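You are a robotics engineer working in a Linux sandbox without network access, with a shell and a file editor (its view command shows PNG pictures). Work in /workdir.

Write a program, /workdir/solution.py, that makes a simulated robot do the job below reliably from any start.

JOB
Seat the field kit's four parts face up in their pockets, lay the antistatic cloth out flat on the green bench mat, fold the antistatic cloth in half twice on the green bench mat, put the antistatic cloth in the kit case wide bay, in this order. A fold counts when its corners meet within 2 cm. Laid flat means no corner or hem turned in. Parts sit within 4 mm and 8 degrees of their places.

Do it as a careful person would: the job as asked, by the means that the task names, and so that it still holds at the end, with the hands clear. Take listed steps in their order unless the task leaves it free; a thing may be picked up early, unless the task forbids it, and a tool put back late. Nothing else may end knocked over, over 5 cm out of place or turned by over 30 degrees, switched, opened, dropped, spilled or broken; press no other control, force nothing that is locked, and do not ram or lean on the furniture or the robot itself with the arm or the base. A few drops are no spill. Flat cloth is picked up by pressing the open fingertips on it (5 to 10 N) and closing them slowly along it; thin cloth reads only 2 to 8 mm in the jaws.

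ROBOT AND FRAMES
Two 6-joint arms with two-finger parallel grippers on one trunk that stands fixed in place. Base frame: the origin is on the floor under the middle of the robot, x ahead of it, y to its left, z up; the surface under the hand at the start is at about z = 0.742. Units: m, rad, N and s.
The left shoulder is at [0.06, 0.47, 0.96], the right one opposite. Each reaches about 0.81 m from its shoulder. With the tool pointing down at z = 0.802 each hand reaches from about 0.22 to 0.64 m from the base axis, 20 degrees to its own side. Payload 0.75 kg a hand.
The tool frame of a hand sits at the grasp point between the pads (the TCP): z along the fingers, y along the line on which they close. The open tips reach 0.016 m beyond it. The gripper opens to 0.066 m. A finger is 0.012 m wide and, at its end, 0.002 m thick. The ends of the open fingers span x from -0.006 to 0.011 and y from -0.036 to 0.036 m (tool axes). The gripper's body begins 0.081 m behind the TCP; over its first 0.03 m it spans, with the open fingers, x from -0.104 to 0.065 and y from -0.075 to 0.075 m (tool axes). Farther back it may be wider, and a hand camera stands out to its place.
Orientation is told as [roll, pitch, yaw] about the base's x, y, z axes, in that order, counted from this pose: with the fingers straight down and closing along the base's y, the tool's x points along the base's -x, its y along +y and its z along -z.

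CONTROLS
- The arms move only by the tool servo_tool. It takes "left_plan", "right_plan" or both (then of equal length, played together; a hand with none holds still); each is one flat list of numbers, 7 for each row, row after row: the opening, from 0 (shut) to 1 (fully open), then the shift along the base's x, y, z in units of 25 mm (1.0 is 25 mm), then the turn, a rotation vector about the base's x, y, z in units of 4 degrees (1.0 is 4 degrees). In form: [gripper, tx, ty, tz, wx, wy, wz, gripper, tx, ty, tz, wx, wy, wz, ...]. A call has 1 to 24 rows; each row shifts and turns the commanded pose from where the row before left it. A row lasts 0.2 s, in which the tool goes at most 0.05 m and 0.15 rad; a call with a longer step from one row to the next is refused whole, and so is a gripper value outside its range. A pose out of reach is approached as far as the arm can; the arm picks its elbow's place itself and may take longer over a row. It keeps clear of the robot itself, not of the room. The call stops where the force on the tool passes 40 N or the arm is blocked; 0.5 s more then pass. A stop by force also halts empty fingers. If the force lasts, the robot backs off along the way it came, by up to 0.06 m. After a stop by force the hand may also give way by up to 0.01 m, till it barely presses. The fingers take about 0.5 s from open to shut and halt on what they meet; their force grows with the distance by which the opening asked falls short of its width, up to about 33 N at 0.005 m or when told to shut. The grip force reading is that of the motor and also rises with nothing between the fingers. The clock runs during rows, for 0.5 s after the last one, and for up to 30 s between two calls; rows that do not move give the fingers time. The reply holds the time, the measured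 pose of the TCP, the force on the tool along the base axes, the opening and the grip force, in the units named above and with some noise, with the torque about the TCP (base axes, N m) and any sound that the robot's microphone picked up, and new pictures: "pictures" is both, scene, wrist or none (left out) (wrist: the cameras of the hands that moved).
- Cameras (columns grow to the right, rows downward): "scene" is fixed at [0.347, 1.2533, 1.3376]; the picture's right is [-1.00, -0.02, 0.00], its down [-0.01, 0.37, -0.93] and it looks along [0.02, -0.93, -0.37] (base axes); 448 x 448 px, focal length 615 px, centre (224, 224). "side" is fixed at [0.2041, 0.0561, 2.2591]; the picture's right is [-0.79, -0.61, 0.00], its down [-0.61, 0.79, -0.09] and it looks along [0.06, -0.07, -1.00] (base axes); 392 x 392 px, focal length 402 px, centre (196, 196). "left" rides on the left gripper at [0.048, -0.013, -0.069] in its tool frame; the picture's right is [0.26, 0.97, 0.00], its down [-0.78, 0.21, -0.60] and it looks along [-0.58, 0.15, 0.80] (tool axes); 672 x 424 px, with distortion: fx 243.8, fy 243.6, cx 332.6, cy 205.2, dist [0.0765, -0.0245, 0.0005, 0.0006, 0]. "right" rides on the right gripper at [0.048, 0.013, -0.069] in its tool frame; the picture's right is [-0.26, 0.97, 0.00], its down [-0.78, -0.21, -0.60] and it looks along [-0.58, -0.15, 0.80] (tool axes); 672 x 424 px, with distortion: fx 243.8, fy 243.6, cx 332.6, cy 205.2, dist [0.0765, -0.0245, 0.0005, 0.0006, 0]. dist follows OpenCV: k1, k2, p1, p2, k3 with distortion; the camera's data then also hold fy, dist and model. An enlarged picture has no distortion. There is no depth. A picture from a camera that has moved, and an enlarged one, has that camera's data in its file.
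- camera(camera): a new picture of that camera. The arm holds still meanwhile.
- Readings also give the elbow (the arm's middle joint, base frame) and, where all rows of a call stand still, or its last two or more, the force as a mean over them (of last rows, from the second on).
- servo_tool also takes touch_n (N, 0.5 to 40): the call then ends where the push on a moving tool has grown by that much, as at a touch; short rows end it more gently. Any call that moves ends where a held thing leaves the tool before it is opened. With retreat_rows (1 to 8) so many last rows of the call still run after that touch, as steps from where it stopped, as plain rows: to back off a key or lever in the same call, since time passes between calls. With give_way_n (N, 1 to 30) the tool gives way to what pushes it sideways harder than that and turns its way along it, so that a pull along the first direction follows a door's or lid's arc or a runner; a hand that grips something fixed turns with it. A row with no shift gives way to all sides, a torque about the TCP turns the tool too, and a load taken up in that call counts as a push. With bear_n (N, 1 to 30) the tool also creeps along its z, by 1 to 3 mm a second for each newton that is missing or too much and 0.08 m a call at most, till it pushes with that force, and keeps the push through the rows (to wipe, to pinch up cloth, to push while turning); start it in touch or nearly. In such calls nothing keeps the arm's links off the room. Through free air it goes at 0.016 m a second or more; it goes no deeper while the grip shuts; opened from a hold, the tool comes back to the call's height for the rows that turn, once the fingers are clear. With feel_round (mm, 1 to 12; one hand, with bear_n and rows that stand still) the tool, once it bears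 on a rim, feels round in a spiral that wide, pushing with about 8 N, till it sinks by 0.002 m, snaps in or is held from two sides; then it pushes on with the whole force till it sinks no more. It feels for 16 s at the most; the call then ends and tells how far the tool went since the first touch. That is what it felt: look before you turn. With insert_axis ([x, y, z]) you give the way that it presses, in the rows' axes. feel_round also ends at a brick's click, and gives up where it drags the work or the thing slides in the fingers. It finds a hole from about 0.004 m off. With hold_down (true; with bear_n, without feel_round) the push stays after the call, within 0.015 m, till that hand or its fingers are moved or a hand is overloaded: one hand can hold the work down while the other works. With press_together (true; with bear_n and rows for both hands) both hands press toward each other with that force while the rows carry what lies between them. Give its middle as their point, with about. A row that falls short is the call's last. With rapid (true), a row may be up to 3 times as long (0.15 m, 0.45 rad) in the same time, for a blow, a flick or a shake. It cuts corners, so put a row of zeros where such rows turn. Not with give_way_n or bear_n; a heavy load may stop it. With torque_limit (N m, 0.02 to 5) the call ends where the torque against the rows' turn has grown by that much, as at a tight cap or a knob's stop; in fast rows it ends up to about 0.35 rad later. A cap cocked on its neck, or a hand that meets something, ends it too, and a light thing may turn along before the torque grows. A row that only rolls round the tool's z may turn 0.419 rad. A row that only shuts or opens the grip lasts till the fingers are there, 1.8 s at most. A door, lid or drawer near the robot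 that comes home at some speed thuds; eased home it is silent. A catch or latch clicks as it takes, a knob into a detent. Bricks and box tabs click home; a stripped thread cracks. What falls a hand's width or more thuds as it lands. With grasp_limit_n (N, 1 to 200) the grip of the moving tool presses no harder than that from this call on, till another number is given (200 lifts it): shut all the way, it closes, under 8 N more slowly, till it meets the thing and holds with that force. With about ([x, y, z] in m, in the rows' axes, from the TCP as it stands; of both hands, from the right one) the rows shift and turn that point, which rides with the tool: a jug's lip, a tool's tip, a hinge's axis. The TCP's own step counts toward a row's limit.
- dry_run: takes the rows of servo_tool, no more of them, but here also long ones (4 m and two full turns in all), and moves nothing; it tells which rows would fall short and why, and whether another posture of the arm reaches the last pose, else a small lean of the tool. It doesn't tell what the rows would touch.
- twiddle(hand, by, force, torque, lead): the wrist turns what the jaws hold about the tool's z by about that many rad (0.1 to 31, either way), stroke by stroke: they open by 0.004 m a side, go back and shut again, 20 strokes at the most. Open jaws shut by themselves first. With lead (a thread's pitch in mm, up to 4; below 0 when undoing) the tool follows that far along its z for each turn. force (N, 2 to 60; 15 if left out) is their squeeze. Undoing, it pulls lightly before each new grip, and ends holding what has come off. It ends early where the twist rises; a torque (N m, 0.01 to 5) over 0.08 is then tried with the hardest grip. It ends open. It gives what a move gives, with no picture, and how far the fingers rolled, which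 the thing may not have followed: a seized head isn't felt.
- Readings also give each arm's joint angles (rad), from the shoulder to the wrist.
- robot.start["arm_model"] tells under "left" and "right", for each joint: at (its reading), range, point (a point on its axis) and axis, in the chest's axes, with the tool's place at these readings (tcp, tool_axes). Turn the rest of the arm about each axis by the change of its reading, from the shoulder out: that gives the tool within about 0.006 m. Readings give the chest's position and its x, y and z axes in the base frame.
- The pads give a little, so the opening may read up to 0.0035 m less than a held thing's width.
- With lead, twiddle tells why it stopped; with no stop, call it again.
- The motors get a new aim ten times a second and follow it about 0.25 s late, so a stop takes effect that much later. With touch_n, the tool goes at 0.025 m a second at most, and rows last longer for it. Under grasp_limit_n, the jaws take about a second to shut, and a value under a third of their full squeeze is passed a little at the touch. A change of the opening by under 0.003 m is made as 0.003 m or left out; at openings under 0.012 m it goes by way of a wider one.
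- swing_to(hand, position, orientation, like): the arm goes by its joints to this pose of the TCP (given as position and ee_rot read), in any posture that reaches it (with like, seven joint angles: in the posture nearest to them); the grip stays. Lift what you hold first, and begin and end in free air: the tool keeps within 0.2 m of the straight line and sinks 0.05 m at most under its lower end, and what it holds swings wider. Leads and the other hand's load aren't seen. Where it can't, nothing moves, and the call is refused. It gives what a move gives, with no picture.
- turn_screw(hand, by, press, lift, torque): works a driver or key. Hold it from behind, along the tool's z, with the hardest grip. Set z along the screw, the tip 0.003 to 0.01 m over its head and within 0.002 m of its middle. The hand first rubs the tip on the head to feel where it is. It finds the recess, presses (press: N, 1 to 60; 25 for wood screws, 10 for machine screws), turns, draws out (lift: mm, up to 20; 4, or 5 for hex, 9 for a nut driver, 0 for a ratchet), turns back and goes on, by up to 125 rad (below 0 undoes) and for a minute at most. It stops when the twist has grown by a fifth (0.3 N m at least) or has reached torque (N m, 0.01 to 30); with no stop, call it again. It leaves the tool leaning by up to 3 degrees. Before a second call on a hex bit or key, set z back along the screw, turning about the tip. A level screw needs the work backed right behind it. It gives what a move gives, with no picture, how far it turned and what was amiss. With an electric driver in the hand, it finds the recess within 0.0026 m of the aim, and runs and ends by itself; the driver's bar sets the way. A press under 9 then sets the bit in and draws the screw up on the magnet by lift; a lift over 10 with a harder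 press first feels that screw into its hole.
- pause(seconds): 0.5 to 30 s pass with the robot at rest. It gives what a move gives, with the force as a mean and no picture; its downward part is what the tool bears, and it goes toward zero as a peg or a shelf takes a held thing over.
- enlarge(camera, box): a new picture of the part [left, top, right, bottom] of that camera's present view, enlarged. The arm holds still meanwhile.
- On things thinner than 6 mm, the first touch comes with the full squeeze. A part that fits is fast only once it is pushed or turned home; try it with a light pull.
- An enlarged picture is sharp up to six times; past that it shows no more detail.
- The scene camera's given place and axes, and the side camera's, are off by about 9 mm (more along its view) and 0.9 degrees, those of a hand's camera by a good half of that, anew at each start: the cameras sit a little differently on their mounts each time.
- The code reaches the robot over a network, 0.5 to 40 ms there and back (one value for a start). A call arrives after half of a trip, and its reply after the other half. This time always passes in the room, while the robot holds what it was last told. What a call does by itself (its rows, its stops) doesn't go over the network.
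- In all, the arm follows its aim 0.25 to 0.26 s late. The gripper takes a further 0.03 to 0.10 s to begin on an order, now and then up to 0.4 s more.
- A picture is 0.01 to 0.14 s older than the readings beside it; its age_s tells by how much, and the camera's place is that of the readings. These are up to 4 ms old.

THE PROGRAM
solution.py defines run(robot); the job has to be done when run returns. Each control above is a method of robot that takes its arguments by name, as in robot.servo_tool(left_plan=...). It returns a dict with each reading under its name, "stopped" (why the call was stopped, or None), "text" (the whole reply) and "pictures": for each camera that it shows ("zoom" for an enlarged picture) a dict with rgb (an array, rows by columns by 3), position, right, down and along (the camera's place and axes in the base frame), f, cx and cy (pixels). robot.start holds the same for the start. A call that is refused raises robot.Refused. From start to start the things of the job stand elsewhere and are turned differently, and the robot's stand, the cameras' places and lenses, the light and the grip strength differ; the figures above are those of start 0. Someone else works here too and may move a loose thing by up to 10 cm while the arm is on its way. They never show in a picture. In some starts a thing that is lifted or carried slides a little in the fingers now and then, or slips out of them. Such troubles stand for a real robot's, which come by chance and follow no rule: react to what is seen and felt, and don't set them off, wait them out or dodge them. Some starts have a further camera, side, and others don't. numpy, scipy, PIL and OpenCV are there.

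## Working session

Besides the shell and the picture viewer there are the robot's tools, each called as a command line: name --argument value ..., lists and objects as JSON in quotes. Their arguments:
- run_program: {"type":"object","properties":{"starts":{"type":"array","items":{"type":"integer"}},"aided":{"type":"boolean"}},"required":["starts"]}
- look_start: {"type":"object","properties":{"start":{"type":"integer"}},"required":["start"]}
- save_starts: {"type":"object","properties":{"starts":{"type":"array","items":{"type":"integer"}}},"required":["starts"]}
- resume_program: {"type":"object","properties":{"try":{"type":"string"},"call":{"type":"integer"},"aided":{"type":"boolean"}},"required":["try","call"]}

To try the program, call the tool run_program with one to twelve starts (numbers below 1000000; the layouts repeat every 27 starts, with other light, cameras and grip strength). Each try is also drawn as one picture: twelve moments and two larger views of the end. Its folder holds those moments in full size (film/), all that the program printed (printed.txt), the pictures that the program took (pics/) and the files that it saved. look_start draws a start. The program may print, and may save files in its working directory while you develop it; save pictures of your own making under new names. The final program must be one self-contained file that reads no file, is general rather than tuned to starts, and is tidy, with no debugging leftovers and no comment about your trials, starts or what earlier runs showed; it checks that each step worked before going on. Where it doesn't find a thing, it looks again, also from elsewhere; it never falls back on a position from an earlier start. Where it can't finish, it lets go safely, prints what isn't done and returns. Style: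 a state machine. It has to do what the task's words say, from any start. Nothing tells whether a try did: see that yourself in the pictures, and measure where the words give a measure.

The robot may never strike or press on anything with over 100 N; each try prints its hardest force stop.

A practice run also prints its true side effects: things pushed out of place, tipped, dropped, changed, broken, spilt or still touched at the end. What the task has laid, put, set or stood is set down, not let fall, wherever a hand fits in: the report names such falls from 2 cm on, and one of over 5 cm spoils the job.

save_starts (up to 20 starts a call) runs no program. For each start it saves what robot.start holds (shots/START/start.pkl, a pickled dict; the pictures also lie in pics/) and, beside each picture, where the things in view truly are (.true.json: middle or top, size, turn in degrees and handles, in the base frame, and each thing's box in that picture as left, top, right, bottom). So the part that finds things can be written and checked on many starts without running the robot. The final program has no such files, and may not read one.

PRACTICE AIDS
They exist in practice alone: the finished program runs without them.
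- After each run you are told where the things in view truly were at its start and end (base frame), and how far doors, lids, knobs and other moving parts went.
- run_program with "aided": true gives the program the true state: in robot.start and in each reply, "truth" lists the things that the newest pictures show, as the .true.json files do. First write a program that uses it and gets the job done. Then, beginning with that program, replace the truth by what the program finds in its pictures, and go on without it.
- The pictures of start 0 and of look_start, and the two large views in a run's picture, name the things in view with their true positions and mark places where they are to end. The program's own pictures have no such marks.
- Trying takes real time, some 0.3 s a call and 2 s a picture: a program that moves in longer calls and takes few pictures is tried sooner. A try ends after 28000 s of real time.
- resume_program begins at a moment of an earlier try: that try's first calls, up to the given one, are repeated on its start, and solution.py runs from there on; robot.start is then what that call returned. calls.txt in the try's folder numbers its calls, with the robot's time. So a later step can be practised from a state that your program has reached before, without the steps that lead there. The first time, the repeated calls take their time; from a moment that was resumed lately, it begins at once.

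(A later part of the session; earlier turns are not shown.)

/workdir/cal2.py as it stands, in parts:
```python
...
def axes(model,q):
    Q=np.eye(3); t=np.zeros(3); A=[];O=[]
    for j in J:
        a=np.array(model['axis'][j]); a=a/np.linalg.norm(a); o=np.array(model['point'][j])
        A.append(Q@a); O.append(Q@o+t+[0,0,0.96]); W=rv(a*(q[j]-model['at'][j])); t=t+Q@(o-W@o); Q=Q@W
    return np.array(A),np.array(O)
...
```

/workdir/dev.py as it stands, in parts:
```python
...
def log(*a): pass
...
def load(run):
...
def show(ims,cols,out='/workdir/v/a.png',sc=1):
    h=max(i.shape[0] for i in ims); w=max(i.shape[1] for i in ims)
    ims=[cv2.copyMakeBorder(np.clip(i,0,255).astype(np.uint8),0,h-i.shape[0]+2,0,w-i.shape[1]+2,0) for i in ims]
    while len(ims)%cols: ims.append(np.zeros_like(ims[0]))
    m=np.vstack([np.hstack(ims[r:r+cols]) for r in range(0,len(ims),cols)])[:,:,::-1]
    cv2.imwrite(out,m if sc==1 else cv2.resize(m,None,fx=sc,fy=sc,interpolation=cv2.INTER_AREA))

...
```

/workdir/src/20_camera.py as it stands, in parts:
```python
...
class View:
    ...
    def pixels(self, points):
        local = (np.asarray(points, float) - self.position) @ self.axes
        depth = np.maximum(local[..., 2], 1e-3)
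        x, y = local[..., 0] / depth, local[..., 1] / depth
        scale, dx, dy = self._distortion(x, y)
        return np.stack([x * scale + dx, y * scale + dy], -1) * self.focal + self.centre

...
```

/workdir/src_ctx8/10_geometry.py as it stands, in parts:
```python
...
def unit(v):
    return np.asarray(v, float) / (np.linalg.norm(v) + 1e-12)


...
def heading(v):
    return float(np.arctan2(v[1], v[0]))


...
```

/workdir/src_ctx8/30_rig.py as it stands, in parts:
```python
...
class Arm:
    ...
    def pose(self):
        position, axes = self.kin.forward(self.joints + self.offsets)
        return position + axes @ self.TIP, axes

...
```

run_program --starts '[0,1,2,3,4,5,6,8,11,12,16,17]' --aided true

```text
start 0: the program ran to its end; ended at 601 s after 464 calls; force stops 0; side effects: none; picture: runs/057_start0/film.png
truly, at the start (base frame, m): strap tester middle [0.325, 0.189, 0.757], turned -122.0 degrees; earthing block middle [0.408, 0.454, 0.759], turned 27.0 degrees; fuse pack middle [0.279, 0.435, 0.757], turned 113.0 degrees; cord reel middle [0.311, 0.295, 0.756], turned -133.0 degrees; antistatic cloth middle [0.436, -0.445, 0.758], its own corners [[0.333, -0.471, 0.741], [0.387, -0.389, 0.741], [0.523, -0.493, 0.741], [0.456, -0.532, 0.767]], 24% lying open; green bench mat top [0.5, -0.09, 0.742], turned -90.0 degrees; kit case wide bay top [0.565, 0.272, 0.744], turned -90.0 degrees; kit case middle [0.528, 0.272, 0.753], turned -180.0 degrees
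truly, at the end (base frame, m): strap tester middle [0.325, 0.189, 0.757], turned -122.0 degrees; earthing block middle [0.408, 0.454, 0.759], turned 27.0 degrees; fuse pack middle [0.279, 0.435, 0.757], turned 113.0 degrees; cord reel middle [0.311, 0.295, 0.756], turned -133.0 degrees; antistatic cloth middle [0.546, -0.11, 0.751], its own corners [[0.56, 0.136, 0.766], [0.488, -0.164, 0.743], [0.539, -0.317, 0.743], [0.426, -0.139, 0.752]], 35% lying open; green bench mat top [0.5, -0.09, 0.742], turned -90.0 degrees; kit case wide bay top [0.565, 0.272, 0.744], turned -90.0 degrees; kit case middle [0.528, 0.272, 0.753], turned -180.0 degrees; reject bin middle [0.825, 0.43, 0.79], turned -93.0 degrees
601.1 h2 d3 k2 d3 d2 d3 d3 k2 d3 d3 EXC Trouble('late')

start 1: the program ran to its end; ended at 640 s after 496 calls; force stops 0; side effects: none; picture: runs/057_start1/film.png
truly, at the start (base frame, m): strap tester middle [0.32, 0.3, 0.757], turned -81.0 degrees; earthing block middle [0.301, 0.394, 0.759], turned -101.0 degrees; fuse pack middle [0.426, 0.458, 0.757], turned -155.0 degrees; cord reel middle [0.305, 0.181, 0.756], turned -57.0 degrees; antistatic cloth middle [0.409, -0.445, 0.758], its own corners [[0.301, -0.461, 0.741], [0.378, -0.381, 0.741], [0.504, -0.503, 0.741], [0.391, -0.55, 0.741]], 28% lying open; green bench mat top [0.5, -0.09, 0.742], turned -90.0 degrees; kit case wide bay top [0.565, 0.272, 0.744], turned -90.0 degrees; kit case middle [0.528, 0.272, 0.753], turned -180.0 degrees
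truly, at the end (base frame, m): strap tester middle [0.32, 0.3, 0.757], turned -81.0 degrees; earthing block middle [0.301, 0.394, 0.759], turned -101.0 degrees; fuse pack middle [0.426, 0.458, 0.757], turned -155.0 degrees; cord reel middle [0.305, 0.181, 0.756], turned -57.0 degrees; antistatic cloth middle [0.453, -0.061, 0.749], its own corners [[0.284, -0.217, 0.743], [0.3, 0.007, 0.77], [0.613, 0.031, 0.743], [0.622, -0.222, 0.744]], 75% lying open; green bench mat top [0.5, -0.09, 0.742], turned -90.0 degrees; kit case wide bay top [0.565, 0.272, 0.744], turned -90.0 degrees; kit case middle [0.528, 0.272, 0.753], turned -180.0 degrees; reject bin middle [0.825, 0.43, 0.79], turned -93.0 degrees
640.5 h2 d3 k4 h9 t241 T h9 h9 T b1 d4 h8 h8 EXC Trouble('late')

start 2: the program ran to its end; ended at 615 s after 505 calls; force stops 1, the hardest at 40 N; side effects: fk cloth is still touched; picture: runs/057_start2/film.png
truly, at the start (base frame, m): strap tester middle [0.313, 0.196, 0.757], turned -91.0 degrees; earthing block middle [0.319, 0.262, 0.759], turned -102.0 degrees; fuse pack middle [0.322, 0.364, 0.757], turned -17.0 degrees; cord reel middle [0.324, 0.123, 0.756], turned -177.0 degrees; antistatic cloth middle [0.459, -0.562, 0.759], its own corners [[0.342, -0.554, 0.741], [0.458, -0.497, 0.741], [0.519, -0.65, 0.741], [0.407, -0.664, 0.741]], 28% lying open; green bench mat top [0.501, -0.14, 0.742], turned -90.0 degrees; kit case wide bay top [0.565, 0.222, 0.744], turned -90.0 degrees; kit case middle [0.528, 0.222, 0.753], turned -180.0 degrees
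truly, at the end (base frame, m): strap tester middle [0.313, 0.196, 0.757], turned -91.0 degrees; earthing block middle [0.319, 0.262, 0.759], turned -102.0 degrees; fuse pack middle [0.322, 0.364, 0.757], turned -17.0 degrees; cord reel middle [0.324, 0.123, 0.756], turned -177.0 degrees; antistatic cloth middle [0.338, -0.146, 0.749], its own corners [[0.281, -0.014, 0.78], [0.287, -0.014, 0.785], [0.29, -0.312, 0.743], [0.27, -0.285, 0.741]], 39% lying open; green bench mat top [0.501, -0.14, 0.742], turned -90.0 degrees; kit case wide bay top [0.565, 0.222, 0.744], turned -90.0 degrees; kit case middle [0.528, 0.222, 0.753], turned -180.0 degrees
truly, parts that move: shipping carton right bottom flap turns from 90 (shut) to 0 (open) degrees: -0 at the start, -0 to -0 on the way, -0 at the end; shipping carton back bottom flap turns from 90 (shut) to 0 (open) degrees: 0 at the start, 0 to 0 on the way, 0 at the end; shipping carton right wall turns from 90 (shut) to 0 (open) degrees: 2 at the start, 2 to 2 on the way, 2 at the end
615.3 t372 F1:[19, 20] ev1:[11, 20] r5+ r4- EXC Trouble("the strip's end can't be taken up")

start 3: the program ran to its end; ended at 628 s after 498 calls; force stops 0; side effects: none; picture: runs/057_start3/film.png
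truly, at the start (base frame, m): strap tester middle [0.332, 0.181, 0.757], turned -105.0 degrees; earthing block middle [0.329, 0.248, 0.759], turned -81.0 degrees; fuse pack middle [0.368, 0.352, 0.757], turned 118.0 degrees; cord reel middle [0.264, 0.06, 0.756], turned -126.0 degrees; antistatic cloth middle [0.443, -0.589, 0.759], its own corners [[0.342, -0.54, 0.741], [0.464, -0.523, 0.741], [0.484, -0.696, 0.741], [0.372, -0.681, 0.741]], 25% lying open; green bench mat top [0.501, -0.19, 0.742], turned -90.0 degrees; kit case wide bay top [0.565, 0.172, 0.744], turned -90.0 degrees; kit case middle [0.528, 0.172, 0.753], turned -180.0 degrees
truly, at the end (base frame, m): strap tester middle [0.332, 0.181, 0.757], turned -105.0 degrees; earthing block middle [0.329, 0.248, 0.759], turned -81.0 degrees; fuse pack middle [0.368, 0.352, 0.757], turned 118.0 degrees; cord reel middle [0.264, 0.06, 0.756], turned -126.0 degrees; antistatic cloth middle [0.458, -0.173, 0.745], its own corners [[0.647, -0.32, 0.752], [0.309, -0.353, 0.752], [0.27, -0.017, 0.743], [0.613, 0.001, 0.748]], 96% lying open; green bench mat top [0.501, -0.19, 0.742], turned -90.0 degrees; kit case wide bay top [0.565, 0.172, 0.744], turned -90.0 degrees; kit case middle [0.528, 0.172, 0.753], turned -180.0 degrees; reject bin middle [0.825, 0.33, 0.79], turned -93.0 degrees
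truly, parts that move: shipping carton right bottom flap turns from 90 (shut) to 0 (open) degrees: -0 at the start, -0 to -0 on the way, -0 at the end; shipping carton back bottom flap turns from 90 (shut) to 0 (open) degrees: 0 at the start, 0 to 0 on the way, 0 at the end; shipping carton right wall turns from 90 (shut) to 0 (open) degrees: 2 at the start, 2 to 2 on the way, 2 at the end; shipping carton back wall turns from 90 (shut) to 0 (open) degrees: 178 at the start, 178 to 178 on the way, 178 at the end
628.4 h2 d3 d4 k4 d5 h9 h8 h9 b9 EXC Trouble('late')

start 4: the program ran to its end; ended at 615 s after 480 calls; force stops 1, the hardest at 44 N; side effects: none; picture: runs/057_start4/film.png
truly, at the start (base frame, m): strap tester middle [0.316, 0.225, 0.757], turned 111.0 degrees; earthing block middle [0.443, 0.462, 0.759], turned -124.0 degrees; fuse pack middle [0.331, 0.481, 0.757], turned 179.0 degrees; cord reel middle [0.303, 0.305, 0.756], turned 123.0 degrees; antistatic cloth middle [0.511, -0.452, 0.757], its own corners [[0.38, -0.437, 0.741], [0.513, -0.388, 0.741], [0.569, -0.545, 0.741], [0.492, -0.563, 0.741]], 27% lying open; green bench mat top [0.5, -0.09, 0.742], turned -90.0 degrees; kit case wide bay top [0.565, 0.272, 0.744], turned -90.0 degrees; kit case middle [0.528, 0.272, 0.753], turned -180.0 degrees
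truly, at the end (base frame, m): strap tester middle [0.316, 0.225, 0.757], turned 111.0 degrees; earthing block middle [0.443, 0.462, 0.759], turned -124.0 degrees; fuse pack middle [0.331, 0.481, 0.757], turned 179.0 degrees; cord reel middle [0.303, 0.305, 0.756], turned 123.0 degrees; antistatic cloth middle [0.411, -0.147, 0.748], its own corners [[0.402, -0.369, 0.758], [0.452, -0.174, 0.745], [0.41, 0.102, 0.763], [0.307, -0.213, 0.743]], 50% lying open; green bench mat top [0.5, -0.09, 0.742], turned -90.0 degrees; kit case wide bay top [0.565, 0.272, 0.744], turned -90.0 degrees; kit case middle [0.528, 0.272, 0.753], turned -180.0 degrees
614.9 h2 d5 k4 k2 d3 k4 d3 h8 T h1 d3 EXC Trouble('late')

start 5: the program ran to its end; ended at 713 s after 618 calls; force stops 0; side effects: none; picture: runs/057_start5/film.png
truly, at the start (base frame, m): strap tester middle [0.343, 0.145, 0.758], turned -180.0 degrees; earthing block middle [0.331, 0.42, 0.759], turned -29.0 degrees; fuse pack middle [0.429, 0.436, 0.757], turned -100.0 degrees; cord reel middle [0.311, 0.27, 0.756], turned 82.0 degrees; antistatic cloth middle [0.457, -0.467, 0.759], its own corners [[0.35, -0.495, 0.741], [0.424, -0.414, 0.741], [0.533, -0.535, 0.741], [0.507, -0.593, 0.741]], 26% lying open; green bench mat top [0.501, -0.09, 0.742], turned -90.0 degrees; kit case wide bay top [0.565, 0.272, 0.744], turned -90.0 degrees; kit case middle [0.528, 0.272, 0.753], turned -180.0 degrees
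truly, at the end (base frame, m): strap tester middle [0.343, 0.145, 0.758], turned -180.0 degrees; earthing block middle [0.331, 0.42, 0.759], turned -29.0 degrees; fuse pack middle [0.429, 0.436, 0.757], turned -100.0 degrees; cord reel middle [0.311, 0.27, 0.756], turned 82.0 degrees; antistatic cloth middle [0.345, -0.126, 0.749], its own corners [[0.281, 0.034, 0.743], [0.281, 0.038, 0.77], [0.267, -0.284, 0.761], [0.292, -0.288, 0.752]], 42% lying open; green bench mat top [0.501, -0.09, 0.742], turned -90.0 degrees; kit case wide bay top [0.565, 0.272, 0.744], turned -90.0 degrees; kit case middle [0.528, 0.272, 0.753], turned -180.0 degrees
713.1 t242 F1:[16, 24] ev0:[11, 14] r1- r0- l3- EXC Trouble("the cloth's edge isn't in view")

start 6: the program ran to its end; ended at 581 s after 480 calls; force stops 0; side effects: none; picture: runs/057_start6/film.png
truly, at the start (base frame, m): strap tester middle [0.332, 0.243, 0.757], turned -79.0 degrees; earthing block middle [0.342, 0.456, 0.759], turned -86.0 degrees; fuse pack middle [0.33, 0.336, 0.757], turned 78.0 degrees; cord reel middle [0.292, 0.161, 0.756], turned -112.0 degrees; antistatic cloth middle [0.527, -0.446, 0.757], its own corners [[0.412, -0.397, 0.741], [0.543, -0.384, 0.741], [0.57, -0.532, 0.741], [0.463, -0.55, 0.743]], 29% lying open; green bench mat top [0.5, -0.09, 0.742], turned -90.0 degrees; kit case wide bay top [0.565, 0.272, 0.744], turned -90.0 degrees; kit case middle [0.528, 0.272, 0.753], turned -180.0 degrees
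truly, at the end (base frame, m): strap tester middle [0.332, 0.243, 0.757], turned -79.0 degrees; earthing block middle [0.342, 0.456, 0.759], turned -86.0 degrees; fuse pack middle [0.33, 0.336, 0.757], turned 78.0 degrees; cord reel middle [0.292, 0.161, 0.756], turned -112.0 degrees; antistatic cloth middle [0.355, -0.102, 0.75], its own corners [[0.277, -0.247, 0.743], [0.305, 0.066, 0.761], [0.295, 0.069, 0.745], [0.306, -0.237, 0.743]], 36% lying open; green bench mat top [0.5, -0.09, 0.742], turned -90.0 degrees; kit case wide bay top [0.565, 0.272, 0.744], turned -90.0 degrees; kit case middle [0.528, 0.272, 0.753], turned -180.0 degrees
581.1 t307 F1:[12, 22] ev1:[7, 13] r4- r3- l2- EXC Refused('row 1 steps farther than a row can; nothing moved')

start 8: the program ran to its end; ended at 751 s after 649 calls; force stops 0; side effects: none; picture: runs/057_start8/film.png
truly, at the start (base frame, m): strap tester middle [0.319, 0.242, 0.757], turned -68.0 degrees; earthing block middle [0.305, 0.331, 0.759], turned 131.0 degrees; fuse pack middle [0.354, 0.471, 0.757], turned 96.0 degrees; cord reel middle [0.298, 0.161, 0.756], turned 58.0 degrees; antistatic cloth middle [0.493, -0.432, 0.758], its own corners [[0.383, -0.421, 0.741], [0.474, -0.371, 0.743], [0.561, -0.511, 0.741], [0.467, -0.517, 0.763]], 25% lying open; green bench mat top [0.5, -0.09, 0.742], turned -90.0 degrees; kit case wide bay top [0.565, 0.272, 0.744], turned -90.0 degrees; kit case middle [0.528, 0.272, 0.753], turned -180.0 degrees
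truly, at the end (base frame, m): strap tester middle [0.319, 0.242, 0.757], turned -68.0 degrees; earthing block middle [0.305, 0.331, 0.759], turned 131.0 degrees; fuse pack middle [0.354, 0.471, 0.757], turned 96.0 degrees; cord reel middle [0.298, 0.161, 0.756], turned 58.0 degrees; antistatic cloth middle [0.341, -0.112, 0.747], its own corners [[0.302, 0.055, 0.756], [0.265, 0.037, 0.743], [0.286, -0.283, 0.743], [0.293, -0.263, 0.767]], 43% lying open; green bench mat top [0.5, -0.09, 0.742], turned -90.0 degrees; kit case wide bay top [0.565, 0.272, 0.744], turned -90.0 degrees; kit case middle [0.528, 0.272, 0.753], turned -180.0 degrees
truly, parts that move: shipping carton right bottom flap turns from 90 (shut) to 0 (open) degrees: -0 at the start, -0 to -0 on the way, -0 at the end
751.1 t468 F1:[34, 48] ev1:[24, 41] r3- r0- l1- EXC Trouble("the cloth's edge isn't in view")

start 11: the program ran to its end; ended at 641 s after 578 calls; force stops 0; side effects: none; picture: runs/057_start11/film.png
truly, at the start (base frame, m): strap tester middle [0.33, 0.26, 0.757], turned -84.0 degrees; earthing block middle [0.341, 0.45, 0.759], turned -131.0 degrees; fuse pack middle [0.316, 0.361, 0.757], turned -65.0 degrees; cord reel middle [0.305, 0.181, 0.756], turned 57.0 degrees; antistatic cloth middle [0.458, -0.533, 0.76], its own corners [[0.358, -0.523, 0.741], [0.457, -0.471, 0.741], [0.497, -0.631, 0.741], [0.423, -0.649, 0.764]], 28% lying open; green bench mat top [0.5, -0.09, 0.742], turned -90.0 degrees; kit case wide bay top [0.565, 0.272, 0.744], turned -90.0 degrees; kit case middle [0.528, 0.272, 0.753], turned -180.0 degrees
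truly, at the end (base frame, m): strap tester middle [0.33, 0.26, 0.757], turned -84.0 degrees; earthing block middle [0.341, 0.45, 0.759], turned -131.0 degrees; fuse pack middle [0.316, 0.361, 0.757], turned -65.0 degrees; cord reel middle [0.305, 0.181, 0.756], turned 57.0 degrees; antistatic cloth middle [0.348, -0.117, 0.748], its own corners [[0.304, 0.052, 0.747], [0.298, 0.048, 0.743], [0.296, -0.282, 0.743], [0.299, -0.278, 0.746]], 40% lying open; green bench mat top [0.5, -0.09, 0.742], turned -90.0 degrees; kit case wide bay top [0.565, 0.272, 0.744], turned -90.0 degrees; kit case middle [0.528, 0.272, 0.753], turned -180.0 degrees
641.1 t198 F1:[10, 11] ev0:[5, 8] r2- r4- l3- l5- EXC Trouble("the cloth's edge isn't in view")

start 12: the program ran to its end; ended at 696 s after 568 calls; force stops 0; side effects: fk cloth is still touched; picture: runs/057_start12/film.png
truly, at the start (base frame, m): strap tester middle [0.32, 0.197, 0.757], turned -82.0 degrees; earthing block middle [0.335, 0.269, 0.759], turned -113.0 degrees; fuse pack middle [0.312, 0.35, 0.757], turned -10.0 degrees; cord reel middle [0.311, 0.121, 0.756], turned -88.0 degrees; antistatic cloth middle [0.438, -0.51, 0.757], its own corners [[0.334, -0.463, 0.741], [0.451, -0.44, 0.741], [0.491, -0.614, 0.741], [0.452, -0.535, 0.778]], 24% lying open; green bench mat top [0.501, -0.14, 0.742], turned -90.0 degrees; kit case wide bay top [0.565, 0.222, 0.744], turned -90.0 degrees; kit case middle [0.528, 0.222, 0.753], turned -180.0 degrees
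truly, at the end (base frame, m): strap tester middle [0.32, 0.197, 0.757], turned -82.0 degrees; earthing block middle [0.335, 0.269, 0.759], turned -113.0 degrees; fuse pack middle [0.312, 0.35, 0.757], turned -10.0 degrees; cord reel middle [0.311, 0.121, 0.756], turned -88.0 degrees; antistatic cloth middle [0.345, -0.157, 0.751], its own corners [[0.294, -0.301, 0.743], [0.265, -0.311, 0.751], [0.305, -0.032, 0.792], [0.301, -0.032, 0.782]], 38% lying open; green bench mat top [0.501, -0.14, 0.742], turned -90.0 degrees; kit case wide bay top [0.565, 0.222, 0.744], turned -90.0 degrees; kit case middle [0.528, 0.222, 0.753], turned -180.0 degrees
truly, parts that move: shipping carton right bottom flap turns from 90 (shut) to 0 (open) degrees: -0 at the start, -0 to -0 on the way, -0 at the end; shipping carton back bottom flap turns from 90 (shut) to 0 (open) degrees: 0 at the start, 0 to 0 on the way, 0 at the end; shipping carton right wall turns from 90 (shut) to 0 (open) degrees: 2 at the start, 2 to 2 on the way, 2 at the end
696.2 t453 F1:[16, 19] ev1:[13, 22] r4- r3- EXC Trouble("the strip's end can't be taken up")

start 16: the program ran to its end; ended at 463 s after 388 calls; force stops 0; side effects: fk cloth is still touched; picture: runs/057_start16/film.png
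truly, at the start (base frame, m): strap tester middle [0.347, 0.232, 0.757], turned -86.0 degrees; earthing block middle [0.361, 0.359, 0.759], turned -35.0 degrees; fuse pack middle [0.368, 0.448, 0.757], turned 132.0 degrees; cord reel middle [0.357, 0.157, 0.756], turned -164.0 degrees; antistatic cloth middle [0.479, -0.503, 0.758], its own corners [[0.369, -0.473, 0.741], [0.478, -0.444, 0.741], [0.548, -0.602, 0.741], [0.445, -0.567, 0.751]], 27% lying open; green bench mat top [0.551, -0.09, 0.742], turned -90.0 degrees; kit case wide bay top [0.615, 0.272, 0.744], turned -90.0 degrees; kit case middle [0.578, 0.272, 0.753], turned -180.0 degrees
truly, at the end (base frame, m): strap tester middle [0.347, 0.232, 0.757], turned -86.0 degrees; earthing block middle [0.361, 0.359, 0.759], turned -35.0 degrees; fuse pack middle [0.368, 0.448, 0.757], turned 132.0 degrees; cord reel middle [0.357, 0.157, 0.756], turned -164.0 degrees; antistatic cloth middle [0.399, -0.121, 0.75], its own corners [[0.354, 0.007, 0.793], [0.346, -0.282, 0.743], [0.328, -0.291, 0.758], [0.357, 0.009, 0.792]], 37% lying open; green bench mat top [0.551, -0.09, 0.742], turned -90.0 degrees; kit case wide bay top [0.615, 0.272, 0.744], turned -90.0 degrees; kit case middle [0.578, 0.272, 0.753], turned -180.0 degrees
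462.6 t220 F1:[2, 18] ev1:[12, 15] r0- r5- EXC Trouble("the strip's end can't be taken up")

start 17: the program ran to its end; ended at 667 s after 566 calls; force stops 0; side effects: none; picture: runs/057_start17/film.png
truly, at the start (base frame, m): strap tester middle [0.313, 0.3, 0.757], turned -85.0 degrees; earthing block middle [0.413, 0.451, 0.759], turned -77.0 degrees; fuse pack middle [0.301, 0.373, 0.757], turned -8.0 degrees; cord reel middle [0.312, 0.185, 0.756], turned -99.0 degrees; antistatic cloth middle [0.45, -0.503, 0.758], its own corners [[0.319, -0.489, 0.741], [0.443, -0.444, 0.741], [0.526, -0.598, 0.741], [0.433, -0.604, 0.741]], 27% lying open; green bench mat top [0.5, -0.09, 0.742], turned -90.0 degrees; kit case wide bay top [0.565, 0.272, 0.744], turned -90.0 degrees; kit case middle [0.528, 0.272, 0.753], turned -180.0 degrees
truly, at the end (base frame, m): strap tester middle [0.313, 0.3, 0.757], turned -85.0 degrees; earthing block middle [0.413, 0.451, 0.759], turned -77.0 degrees; fuse pack middle [0.301, 0.373, 0.757], turned -8.0 degrees; cord reel middle [0.312, 0.185, 0.756], turned -99.0 degrees; antistatic cloth middle [0.349, -0.105, 0.747], its own corners [[0.267, -0.255, 0.743], [0.286, -0.266, 0.748], [0.273, 0.053, 0.753], [0.294, 0.056, 0.753]], 41% lying open; green bench mat top [0.5, -0.09, 0.742], turned -90.0 degrees; kit case wide bay top [0.565, 0.272, 0.744], turned -90.0 degrees; kit case middle [0.528, 0.272, 0.753], turned -180.0 degrees
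667.0 t338 F1:[5, 24] ev1:[14, 23] r1- r0- l4- EXC Trouble("the cloth's edge isn't in view")
```

```bash
cd /workdir; for s in 2 5 6 8 11 12 16 17; do echo S$s; grep -E "TRY|behind|slid right|P right" runs/057_start$s/log.txt | awk '/TRY/{on=1} on' | sed -E 's/^[0-9]+ t[0-9]+ //; s/across.*\[/[/; s/ +/ /g; s/, /,/g; s/slid right [-0-9.e]+ //; s/P right scoop [0-9.]+ //' | tr '\n' ' ' | sed 's/TRY/\n/g' | sed -E 's/behind \([^)]*\)/|/' | cut -c1-260; done
```

```text
S2

 0 ('D',0.038,0,7) [[295,24,2],[275,26,1],[286,-315,1],[287,-306,8]] 0.0231 0.0235 [6,8,10,13,16,17,23] tilt 0.20 0.0036 OK | 0 225 [30,36] [[290,24,2],[271,26,1],[315,-270,30],[306,-262,36]] 
 1 ('D',0.03,0,9) [[290,24,2],[270,26,1],[290,-310,1],[270,-294,4]] 0.0177 0.0195 [7,10,11,14,14,18] tilt 0.21 0.0017 OK | 6 225 [3,21] [[289,25,3],[270,26,1],[290,-310,1],[278,-253,21]] 
 0 ('E',0.022,0.02,9) [[285,22,4],[271,26,1],[290,-312,1],[270,-285,-1]] 0.0124 0.0155 [2,6,11,12,12] tilt 0.21 0.002 OK | 0 225 [38,42] [[282,-14,38],[287,-14,42],[290,-312,1],[270,-285,-1]] 
S5

 0 ('E',0.03,0.02,5) [[286,68,1],[285,62,10],[292,-281,7],[280,-274,9]] 0.0203 0.0195 [7,10,12,14,15,20] tilt 0.21 0.0093 OK | 181 225 [10,47] [[286,68,1],[285,62,10],[286,-229,47],[278,-269,4]] 
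 1 ('E',0.022,0.02,9) [[281,50,1],[240,11,1],[293,-327,-1],[289,-290,1]] 0.018 0.0155 [7,11,13,17,18] tilt 0.21 0.0039 OK | 0 225 [8,42] [[281,50,1],[240,11,2],[296,-266,8],[293,-248,42]] 
 0 ('E',0.04,0.02,7) [[280,48,1],[281,46,10],[270,-283,20],[292,-288,10]] 0.0172 0.0245 [3,7,9,13,18,20,20,17] tilt 0.20 0.0027 OK | 0 225 [26,54] [[282,0,26],[274,-2,54],[267,-284,19],[292,-288,10]] 
S6

 0 ('D',0.03,0,9) [[280,-267,10],[301,67,6],[295,70,5],[289,-271,1]] 0.0261 0.0195 [5,10,11,14,21,26] tilt 0.21 0.0025 OK | 0 225 [25,47] [[291,-201,47],[301,67,5],[295,70,5],[312,-239,25]] 
 1 ('E',0.04,0.02,7) [[278,-256,27],[301,66,5],[295,70,5],[298,-261,1]] 0.0192 0.0245 [9,14,14,16,16,17,19,19] tilt 0.20 0.0085 OK | 0 225 [23,28] [[278,-209,23],[301,66,5],[295,70,5],[299,-205,28]] 
 0 ('E',0.03,0.02,9) [[277,-247,1],[301,66,5],[295,70,5],[306,-237,1]] 0.0183 0.0195 [4,6,11,14,17,18] tilt 0.21 0.0027 OK | 0 225 [29,54] [[277,-247,1],[302,21,54],[297,22,29],[306,-237,1]] 
S8

 0 ('E',0.04,0.02,7) [[286,44,38],[268,46,1],[284,-283,1],[303,-278,14]] 0.0255 0.0245 [3,8,12,13,15,17,18,26] tilt 0.20 0.0051 OK | 0 225 [38,55] [[286,44,38],[268,46,1],[290,-223,24],[298,-219,55]] 
 1 ('E',0.022,0.02,9) [[294,44,34],[268,46,1],[286,-269,1],[303,-280,24]] 0.016 0.0155 [5,8,11,13,16] tilt 0.21 0.0035 OK | 0 225 [33,44] [[292,34,33],[266,39,2],[286,-245,22],[291,-240,44]] 
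 0 ('E',0.03,0.02,5) [[299,51,20],[265,37,2],[286,-283,1],[300,-276,29]] 0.0172 0.0195 [5,8,12,13,16,17] tilt 0.21 0.0032 OK | 7 225 [27,46] [[286,16,46],[265,37,1],[286,-283,1],[296,-265,27]] 
S11

 0 ('E',0.03,0.02,9) [[292,62,1],[294,57,1],[297,-283,1],[294,-276,1]] 0.0173 0.0195 [11,14,14,16,18,17] tilt 0.21 0.0024 OK | 97 225 [2,50] [[291,60,1],[294,57,1],[298,-279,2],[284,-227,50]] 
 1 ('D',0.03,0,9) [[290,55,1],[294,57,1],[298,-281,2],[296,-280,9]] 0.0167 0.0195 [5,7,10,12,15,17] tilt 0.21 0.0094 OK | 68 225 [1,39] [[290,55,1],[294,57,1],[297,-281,1],[308,-253,39]] 
 0 ('E',0.04,0.02,7) [[288,62,1],[294,57,1],[296,-282,1],[298,-279,4]] 0.0234 0.0245 [3,6,9,12,15,18,21,23] tilt 0.20 0.002 OK | 155 225 [4,26] [[272,5,26],[294,56,1],[297,-281,1],[299,-277,4]] 
 1 ('D',0.038,0,7) [[299,64,1],[294,57,1],[296,-282,1],[299,-278,4]] 0.021 0.0235 [2,7,11,14,17,20,21] tilt 0.20 0.0034 OK | 0 225 [22,39] [[317,14,39],[311,20,22],[296,-282,1],[299,-278,4]] 
S12

 0 ('D',0.03,0,9) [[286,-321,1],[274,-317,1],[304,20,6],[281,20,8]] 0.0196 0.0195 [4,7,12,14,16,20] tilt 0.21 0.003 OK | 51 225 [9,30] [[289,-319,1],[288,-275,30],[293,17,3],[278,20,9]] 
 1 ('E',0.04,0.02,7) [[289,-319,1],[269,-313,2],[293,17,3],[278,20,8]] 0.0231 0.0245 [10,13,14,14,15,17,21,23] tilt 0.20 0.003 OK | 0 225 [25,46] [[292,-270,25],[258,-270,46],[292,16,3],[278,20,8]] 
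 0 ('D',0.038,0,7) [[297,-302,1],[269,-313,8],[300,21,4],[278,15,11]] 0.0213 0.0235 [4,8,12,15,17,20,21] tilt 0.20 0.0036 OK | 0 225 [40,50] [[294,-301,1],[265,-311,9],[305,-31,50],[302,-32,40]] 
S16

 0 ('E',0.022,0.02,9) [[339,56,8],[337,-288,1],[322,-287,1],[335,45,8]] 0.0176 0.0155 [8,10,13,14,18] tilt 0.21 0.0025 OK | 0 225 [30,31] [[338,55,7],[342,-240,30],[317,-236,31],[335,44,8]] 
 1 ('D',0.038,0,7) [[338,54,7],[345,-281,3],[322,-282,13],[335,43,8]] 0.0219 0.0235 [7,8,10,16,18,20,22] tilt 0.20 0.003 OK | 0 225 [45,50] [[338,54,8],[359,-248,45],[333,-220,50],[335,43,8]] 
 0 ('D',0.03,0,9) [[338,54,7],[346,-282,1],[329,-292,17],[335,46,8]] 0.0214 0.0195 [2,5,9,14,20,21] tilt 0.21 0.0023 OK | 0 225 [50,51] [[354,7,51],[346,-282,1],[328,-291,16],[357,9,50]] 
S17

 0 ('E',0.03,0.02,5) [[269,-261,16],[284,-274,4],[284,56,1],[286,63,13]] 0.0174 0.0195 [5,7,10,14,16,17] tilt 0.21 0.0036 OK | 58 225 [13,47] [[269,-217,47],[285,-267,6],[284,56,1],[286,63,13]] 
 1 ('E',0.022,0.02,9) [[283,-291,19],[284,-268,2],[285,56,1],[266,34,0]] 0.0157 0.0155 [9,11,11,15,16] tilt 0.21 0.0029 OK | 86 225 [5,20] [[286,-238,20],[286,-264,5],[285,56,1],[266,34,0]] 
 0 ('D',0.03,0,9) [[270,-253,1],[286,-266,6],[284,54,1],[288,67,8]] 0.0232 0.0195 [1,6,10,17,20,23] tilt 0.21 0.0031 OK | 9 225 [37,41] [[267,-255,1],[286,-266,6],[287,14,41],[307,16,37]] 
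```

```bash
cd /workdir && for s in 2 5 8 12 17; do echo S$s; grep -E "FLAT|ends|placed1|FOLD1|layers|rub|even" runs/057_start$s/log.txt | awk '{print} /even/{exit}' | sed -E 's/^[0-9]+ t[0-9]+ //; s/ +/ /g; s/, /,/g; s/\[ /[/g; s/ \]/]/g; s/([0-9])\.[0-9]*([] ])/\1\2/g' | sed -E 's/(layers [a-z]+ \[[^]]*\]) \[[^]]*\] \[[^]]*\]/\1/; s/(rub [a-z]+ \[[^]]*\] \[[^]]*\]).*/\1/' | awk 'NR<=12' | cut -c1-130; done
```

```text
S2
FLAT [[298,54,5],[642,45,3],[642,-293,1],[303,-285,1]]
ends [0 0] [0 -0] [[369,13,149],[280,24,1],[286,-315,1],[377,-326,138]]
peek placed1 [[303,34,27],[280,24,1],[286,-315,1],[309,-306,15]]
FOLD1 [[299,24,4],[280,25,1],[286,-315,1],[302,-309,12]]
layers left [-2 -5 2 -4] [[296,23,2],[276,26,1],[286,-315,1],[302,-309,12]]
layers right [-7 -0 -6 -0] [[295,24,2],[275,26,1],[286,-315,1],[287,-306,8]]
even True [[295,24,2],[275,26,1],[286,-315,1],[287,-306,8]]
S5
FLAT [[625,126,10],[283,100,18],[300,-237,2],[644,-211,1]]
ends [0 0] [0 -0] [[285,65,5],[375,20,167],[365,-310,148],[282,-273,13]]
peek placed1 [[285,65,5],[292,56,36],[301,-275,40],[283,-273,14]]
FOLD1 [[285,66,5],[287,64,21],[298,-272,22],[279,-274,8]]
layers left [-7 -3 -7 -3] [[285,65,4],[285,63,20],[298,-272,22],[279,-274,8]]
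rub left [5 -0] [5 -1 0]
layers right [-5 -6 18 -6] [[286,68,1],[292,67,11],[292,-273,20],[278,-275,2]]
rub right [-22 0] [-21 1 0]
layers left [-7 -4 -7 -3] [[286,68,1],[293,67,11],[222,-265,-19],[278,-275,1]]
layers right [-30 -7 -30 -6] [[286,68,1],[293,67,11],[222,-265,-19],[278,-275,1]]
rub right [27 -0] [31 -1 0]
layers left [-6 -4 -6 -4] [[286,68,1],[293,68,11],[240,-272,-2],[279,-274,4]]
S8
FLAT [[294,102,2],[630,98,20],[645,-232,2],[302,-242,4]]
ends [0 0] [0 -0] [[372,27,147],[281,51,1],[284,-283,4],[381,-312,152]]
peek placed1 [[303,53,20],[281,51,1],[284,-283,6],[302,-285,38]]
FOLD1 [[292,48,31],[276,49,1],[284,-283,6],[314,-275,43]]
layers left [-18 -12 7 0] [[286,46,33],[275,49,1],[284,-283,6],[313,-276,43]]
rub left [-23 8] [-22 9 -0]
layers right [-3 -0 9 -0] [[285,46,40],[268,45,1],[283,-283,2],[324,-266,35]]
rub right [-11 0] [-10 1 0]
layers left [-18 -11 -2 -8] [[297,49,37],[268,45,1],[284,-283,1],[303,-278,13]]
rub left [-15 0] [-16 0 -0]
layers right [-4 -1 -4 1] [[286,44,38],[268,46,1],[284,-283,1],[303,-278,14]]
layers left [-18 -11 -14 -7] [[286,44,38],[268,46,1],[284,-283,1],[303,-278,14]]
S12
FLAT [[626,-310,2],[283,-285,13],[299,55,1],[642,33,1]]
ends [0 0] [0 -0] [[286,-321,1],[367,-338,138],[366,0,141],[287,19,11]]
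peek placed1 [[286,-321,1],[298,-316,11],[311,20,6],[287,19,11]]
FOLD1 [[286,-321,1],[287,-320,17],[306,19,9],[287,19,10]]
layers left [-4 -5 -4 -5] [[286,-321,1],[286,-320,18],[305,19,6],[282,19,8]]
layers right [-5 -4 -5 -4] [[286,-321,1],[274,-317,1],[304,20,6],[282,20,8]]
even True [[286,-321,1],[274,-317,1],[304,20,6],[282,20,8]]
S17
FLAT [[302,-241,8],[641,-230,2],[620,99,18],[298,98,1]]
ends [0 0] [0 -0] [[379,-305,151],[288,-269,11],[292,58,1],[368,22,163]]
peek placed1 [[301,-267,26],[292,-267,17],[292,58,1],[299,60,27]]
FOLD1 [[288,-270,6],[284,-273,5],[283,58,1],[285,57,25]]
layers left [-9 -8 -9 4] [[288,-270,6],[284,-273,6],[283,58,1],[281,57,15]]
rub left [7 8] [8 7 0]
layers right [-5 -5 9 -5] [[289,-270,5],[284,-273,5],[284,56,1],[291,69,8]]
rub right [-13 0] [-12 1 0]
layers left [-7 -8 -6 -3] [[281,-254,38],[286,-272,11],[284,56,1],[287,65,11]]
layers right [-4 -7 5 -5] [[281,-262,17],[286,-272,9],[284,56,1],[287,65,11]]
rub right [-7 0] [-7 2 0]
layers left [-6 -8 -6 -1] [[279,-258,13],[286,-273,9],[284,56,1],[286,63,13]]
```

```bash
cd /workdir && cat > cl.py <<'E'
from dev import *
def closeups(run,which=(0,1),sc=0.62):
    L,rig,V,ex=load(run); ids=[int(l.split()[0]) for l in open(f'runs/{run}/log.txt') if ' layers ' in l]; out=[]
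    for w in which:
        if w>=len(ids): continue
        v=V[ids[w]]; q=v.pixels(v.position+0.2*v.axes@unit(v.axes.T@v.pose[1]@unit([-0.18,0,1]))).astype(int)
        out.append(cv2.resize(v.rgb[max(q[1]-90,0):q[1]+50,q[0]-110:q[0]+110]*1.3,None,fx=sc*1.8,fy=sc*1.8,interpolation=cv2.INTER_CUBIC))
    return out
if __name__=='__main__':
    show(sum([closeups(sys.argv[1]+'_start'+s) for s in sys.argv[2:]],[]),4)
E
python cl.py 057 2 5 6 8 11 12 16 17
```

```text
(no output)
```

View /workdir/v/a.png

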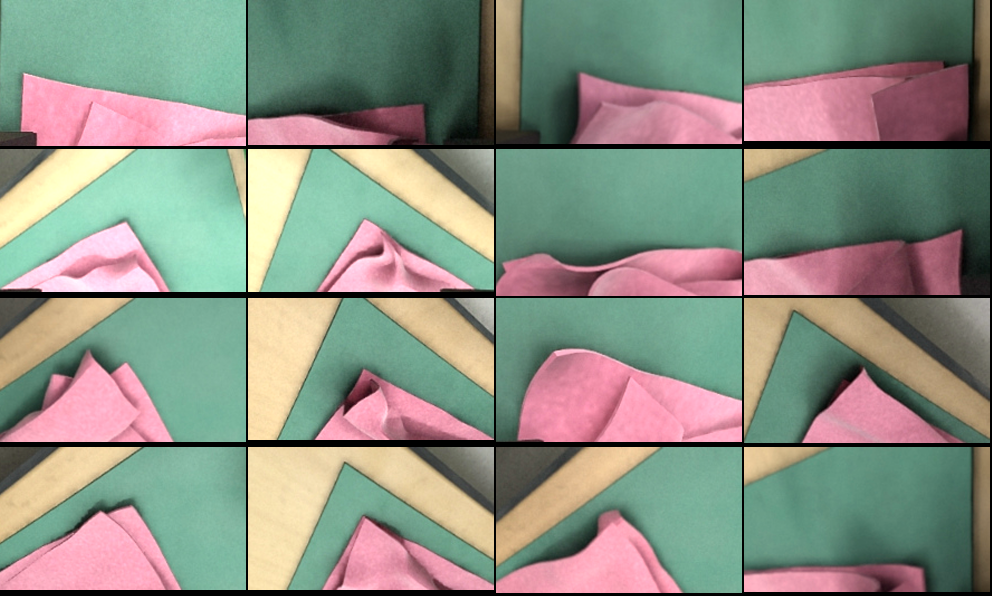

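```bash
cd /workdir && python - <<'E'
from dev import *
for s in (2,5,8,6):
    run=f'057_start{s}'; L,rig,V,ex=load(run); ids=[int(l.split()[0]) for l in open(f'runs/{run}/log.txt') if ' layers ' in l][:3]
    for i in ids:
        v=V[i]; p,ax=v.pose; print(s,i,v.arm,p.round(3),'yaw %.2f'%heading(-ax[:,0]),ax[:,2].round(2),v.position.round(3),L[i-2][2]['text'][:0], [ (L[j][2]['stopped'] or '')[:60] for j in (i-3,i-2,i-1)], len(L[i-2][1].get(v.arm+'_plan',[]))//7)
print(L[ids[0]-2][2]['text'][:900])
E
```

```text
2 329 left [0.312 0.007 0.761] yaw -1.50 [ 0.56  0.03 -0.83] [0.254 0.041 0.824]  ['', '', ''] 8
2 332 right [ 0.31  -0.296  0.763] yaw 1.57 [ 0.59 -0.   -0.81] [ 0.247 -0.336  0.826]  ['', '', ''] 9
2 336 right [ 0.31  -0.296  0.763] yaw 1.57 [ 0.59 -0.   -0.81] [ 0.247 -0.336  0.826]  ['', '', ''] 9
5 240 left [0.307 0.037 0.76 ] yaw -1.55 [ 0.56 -0.01 -0.83] [0.247 0.078 0.827]  ['', '', ''] 8
5 252 right [ 0.308 -0.248  0.769] yaw 1.56 [ 0.57 -0.01 -0.82] [ 0.245 -0.291  0.833]  ['', '', ''] 9
5 266 left [0.279 0.08  0.855] yaw -0.81 [ 0.28 -0.29 -0.92] [0.221 0.126 0.921]  ['', '', ''] 4
8 427 left [0.304 0.031 0.765] yaw -1.57 [ 0.57 -0.   -0.82] [0.252 0.078 0.83 ]  ['', '', ''] 8
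8 443 right [ 0.308 -0.267  0.768] yaw 1.57 [ 0.57 -0.01 -0.82] [ 0.254 -0.302  0.831]  ['', '', ''] 9
8 455 left [0.276 0.064 0.864] yaw -0.81 [ 0.28 -0.29 -0.92] [0.22  0.116 0.921]  ['', '', ''] 4
6 299 left [0.292 0.091 0.844] yaw -0.79 [ 0.27 -0.26 -0.92] [0.232 0.137 0.912]  ['', '', ''] 9
6 302 right [ 0.289 -0.286  0.838] yaw 0.81 [ 0.28  0.26 -0.92] [ 0.224 -0.331  0.909]  ['', '', ''] 8
6 315 left [0.294 0.088 0.846] yaw -0.80 [ 0.28 -0.28 -0.92] [0.233 0.137 0.913]  ['', '', ''] 1
time: 393.0
left_position: [0.2875, 0.094, 0.8585]
left_ee_rot: [0.04, -0.38, -0.838]
left_force: [5.2, -11.5, -4.7]
left_ft_torque: [0.38, 0.05, 0.05]
left_finger_gap: 0.0661
left_grasp_force: 0.0
left_joint angles: [1.086, 0.267, 0.0, 1.99, -0.255, 0.539, 0.452]
left_elbow: [0.124, 0.349, 1.2341]
right_position: [0.2966, -0.2439, 0.7784]
right_ee_rot: [-0.621, 0.022, 1.597]
right_force: [6.3, 6.1, -10.2]
right_ft_torque: [0.1, 0.13, -0.02]
right_finger_gap: 0.0277
right_grasp_force: 0.1
right_joint angles: [1.082, 0.339, 0.0, 2.459, -1.531, 0.543, 0.913]
right_elbow: [0.1328, -0.333, 1.2229]
left joints allow a turn about the tool's z of: [3.491, -2.618]
chest position: [-0.0001, 0.0002, 0.96]
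chest axes: [[1.0, 0.0, 0.0], [0.0, 1.0, 0.0], [0.0, 0.0, 1.0]]
```

```bash
cd /workdir && python - <<'E'
from dev import *
run='057_start2'; L,rig,V,ex=load(run)
for i in range(319,333):
    n,kw,r=L[i]
    if 'left_position' not in r: continue
    print(i,r['time'],[ (k[0],len(v)//7,np.array(v).reshape(-1,7)[:,1:4].sum(0).round(1)*25) for k,v in kw.items() if 'plan' in k],r['left_position'],r['right_position'],r['left_finger_gap'],r['left_joint angles'],[l for l in r['text'].split('\n') if ':' not in l[:24]][:2])
E
```

```text
320 427.8 [('l', 9, array([ -62.5,   25. , -102.5])), ('r', 9, array([ -60. ,   17.5, -102.5]))] [0.3132, 0.0006, 0.8021] [0.3167, -0.2928, 0.8006] 0.0017 [1.283, 0.74, 0.0, 1.456, -0.766, 0.915, 0.176] ["left joints allow a turn about the tool's z of: [0.873, -2.793]", "right joints allow a turn about the tool's z of: [2.094, -0.698]"]
321 429.3 [('l', 4, array([-12.5,  -2.5, -27.5])), ('r', 4, array([-15.,   0., -30.]))] [0.2998, 0.0014, 0.7703] [0.3028, -0.2917, 0.7717] 0.0017 [1.311, 0.806, 0.0, 1.449, -0.782, 0.908, 0.237] ["left joints allow a turn about the tool's z of: [0.349, -2.793]", "right joints allow a turn about the tool's z of: [1.92, -0.349]"]
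322 430.0 [('l', 1, array([-2.5, -2.5,  0. ]))] [0.2983, -0.0, 0.77] [0.3027, -0.292, 0.7714] 0.0017 [1.311, 0.808, 0.0, 1.443, -0.764, 0.908, 0.234] ["left joints allow a turn about the tool's z of: [0.349, -2.793]"]
324 431.5 [('l', 2, array([-12.5,   2.5,   5. ])), ('r', 2, array([-10. ,   2.5,   5. ]))] [0.2951, 0.0055, 0.7659] [0.2943, -0.2969, 0.7705] 0.0277 [1.312, 0.808, 0.0, 1.457, -0.764, 0.911, 0.243] ["left hand out of reach, approached as far as the arm can: row 2 (row 2: the arm would meet the robot's body; short by 0.005 m and 0.0 rad)", "left joints allow a turn about the tool's z of: [0.0, 0.0]"]
325 432.3 [('l', 1, array([0., 0., 0.])), ('r', 1, array([0., 0., 0.]))] [0.2951, 0.0056, 0.7659] [0.2942, -0.297, 0.7705] 0.0277 [1.312, 0.808, 0.0, 1.459, -0.764, 0.911, 0.243] ["left joints allow a turn about the tool's z of: [0.0, 0.0]", "right joints allow a turn about the tool's z of: [0.0, 0.0]"]
326 433.0 [('l', 4, array([-12.5,  -2.5,  72.5])), ('r', 4, array([-12.5,   2.5,  70. ]))] [0.295, 0.0057, 0.7659] [0.2942, -0.2971, 0.7706] 0.0277 [1.314, 0.808, 0.0, 1.459, -0.764, 0.913, 0.243] ["left hand out of reach, approached as far as the arm can: row 1 (row 1: the arm would meet the robot's body; short by 0.023 m and 0.0 rad)", "right hand out of reach, approached as far as the arm can: row 1 (row 1: the arm would meet the robot's body; short by 0.024 m and 0.0 rad)"]
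327 433.8 [('l', 8, array([-27.5,  52.5,  95. ]))] [0.3033, 0.0092, 0.7743] [0.2941, -0.2971, 0.7706] 0.065 [1.295, 0.787, 0.0, 1.47, -0.763, 0.911, 0.265] ["left hand out of reach, approached as far as the arm can: row 1 (row 1: the arm would meet the robot's body; short by 0.009 m and 0.087 rad)", "left joints allow a turn about the tool's z of: [0.0, 0.0]"]
328 434.5 [('l', 1, array([0., 0., 0.]))] [0.3032, 0.0092, 0.7743] [0.2941, -0.2972, 0.7706] 0.065 [1.295, 0.785, 0.0, 1.47, -0.763, 0.911, 0.265] ["left joints allow a turn about the tool's z of: [0.0, 0.0]"]
330 435.9 [('r', 9, array([-17.5, -50. ,  90. ]))] [0.303, 0.0093, 0.7744] [0.3001, -0.2978, 0.776] 0.065 [1.297, 0.785, 0.0, 1.47, -0.761, 0.911, 0.265] ["right hand out of reach, approached as far as the arm can: row 1 (row 1: the arm would meet the robot's body; short by 0.013 m and 0.105 rad)", "right joints allow a turn about the tool's z of: [0.0, 0.0]"]
331 436.6 [('r', 1, array([0., 0., 0.]))] [0.3029, 0.0094, 0.7744] [0.3001, -0.2978, 0.776] 0.065 [1.297, 0.785, 0.0, 1.47, -0.761, 0.911, 0.265] ["right joints allow a turn about the tool's z of: [0.0, 0.0]"]
```

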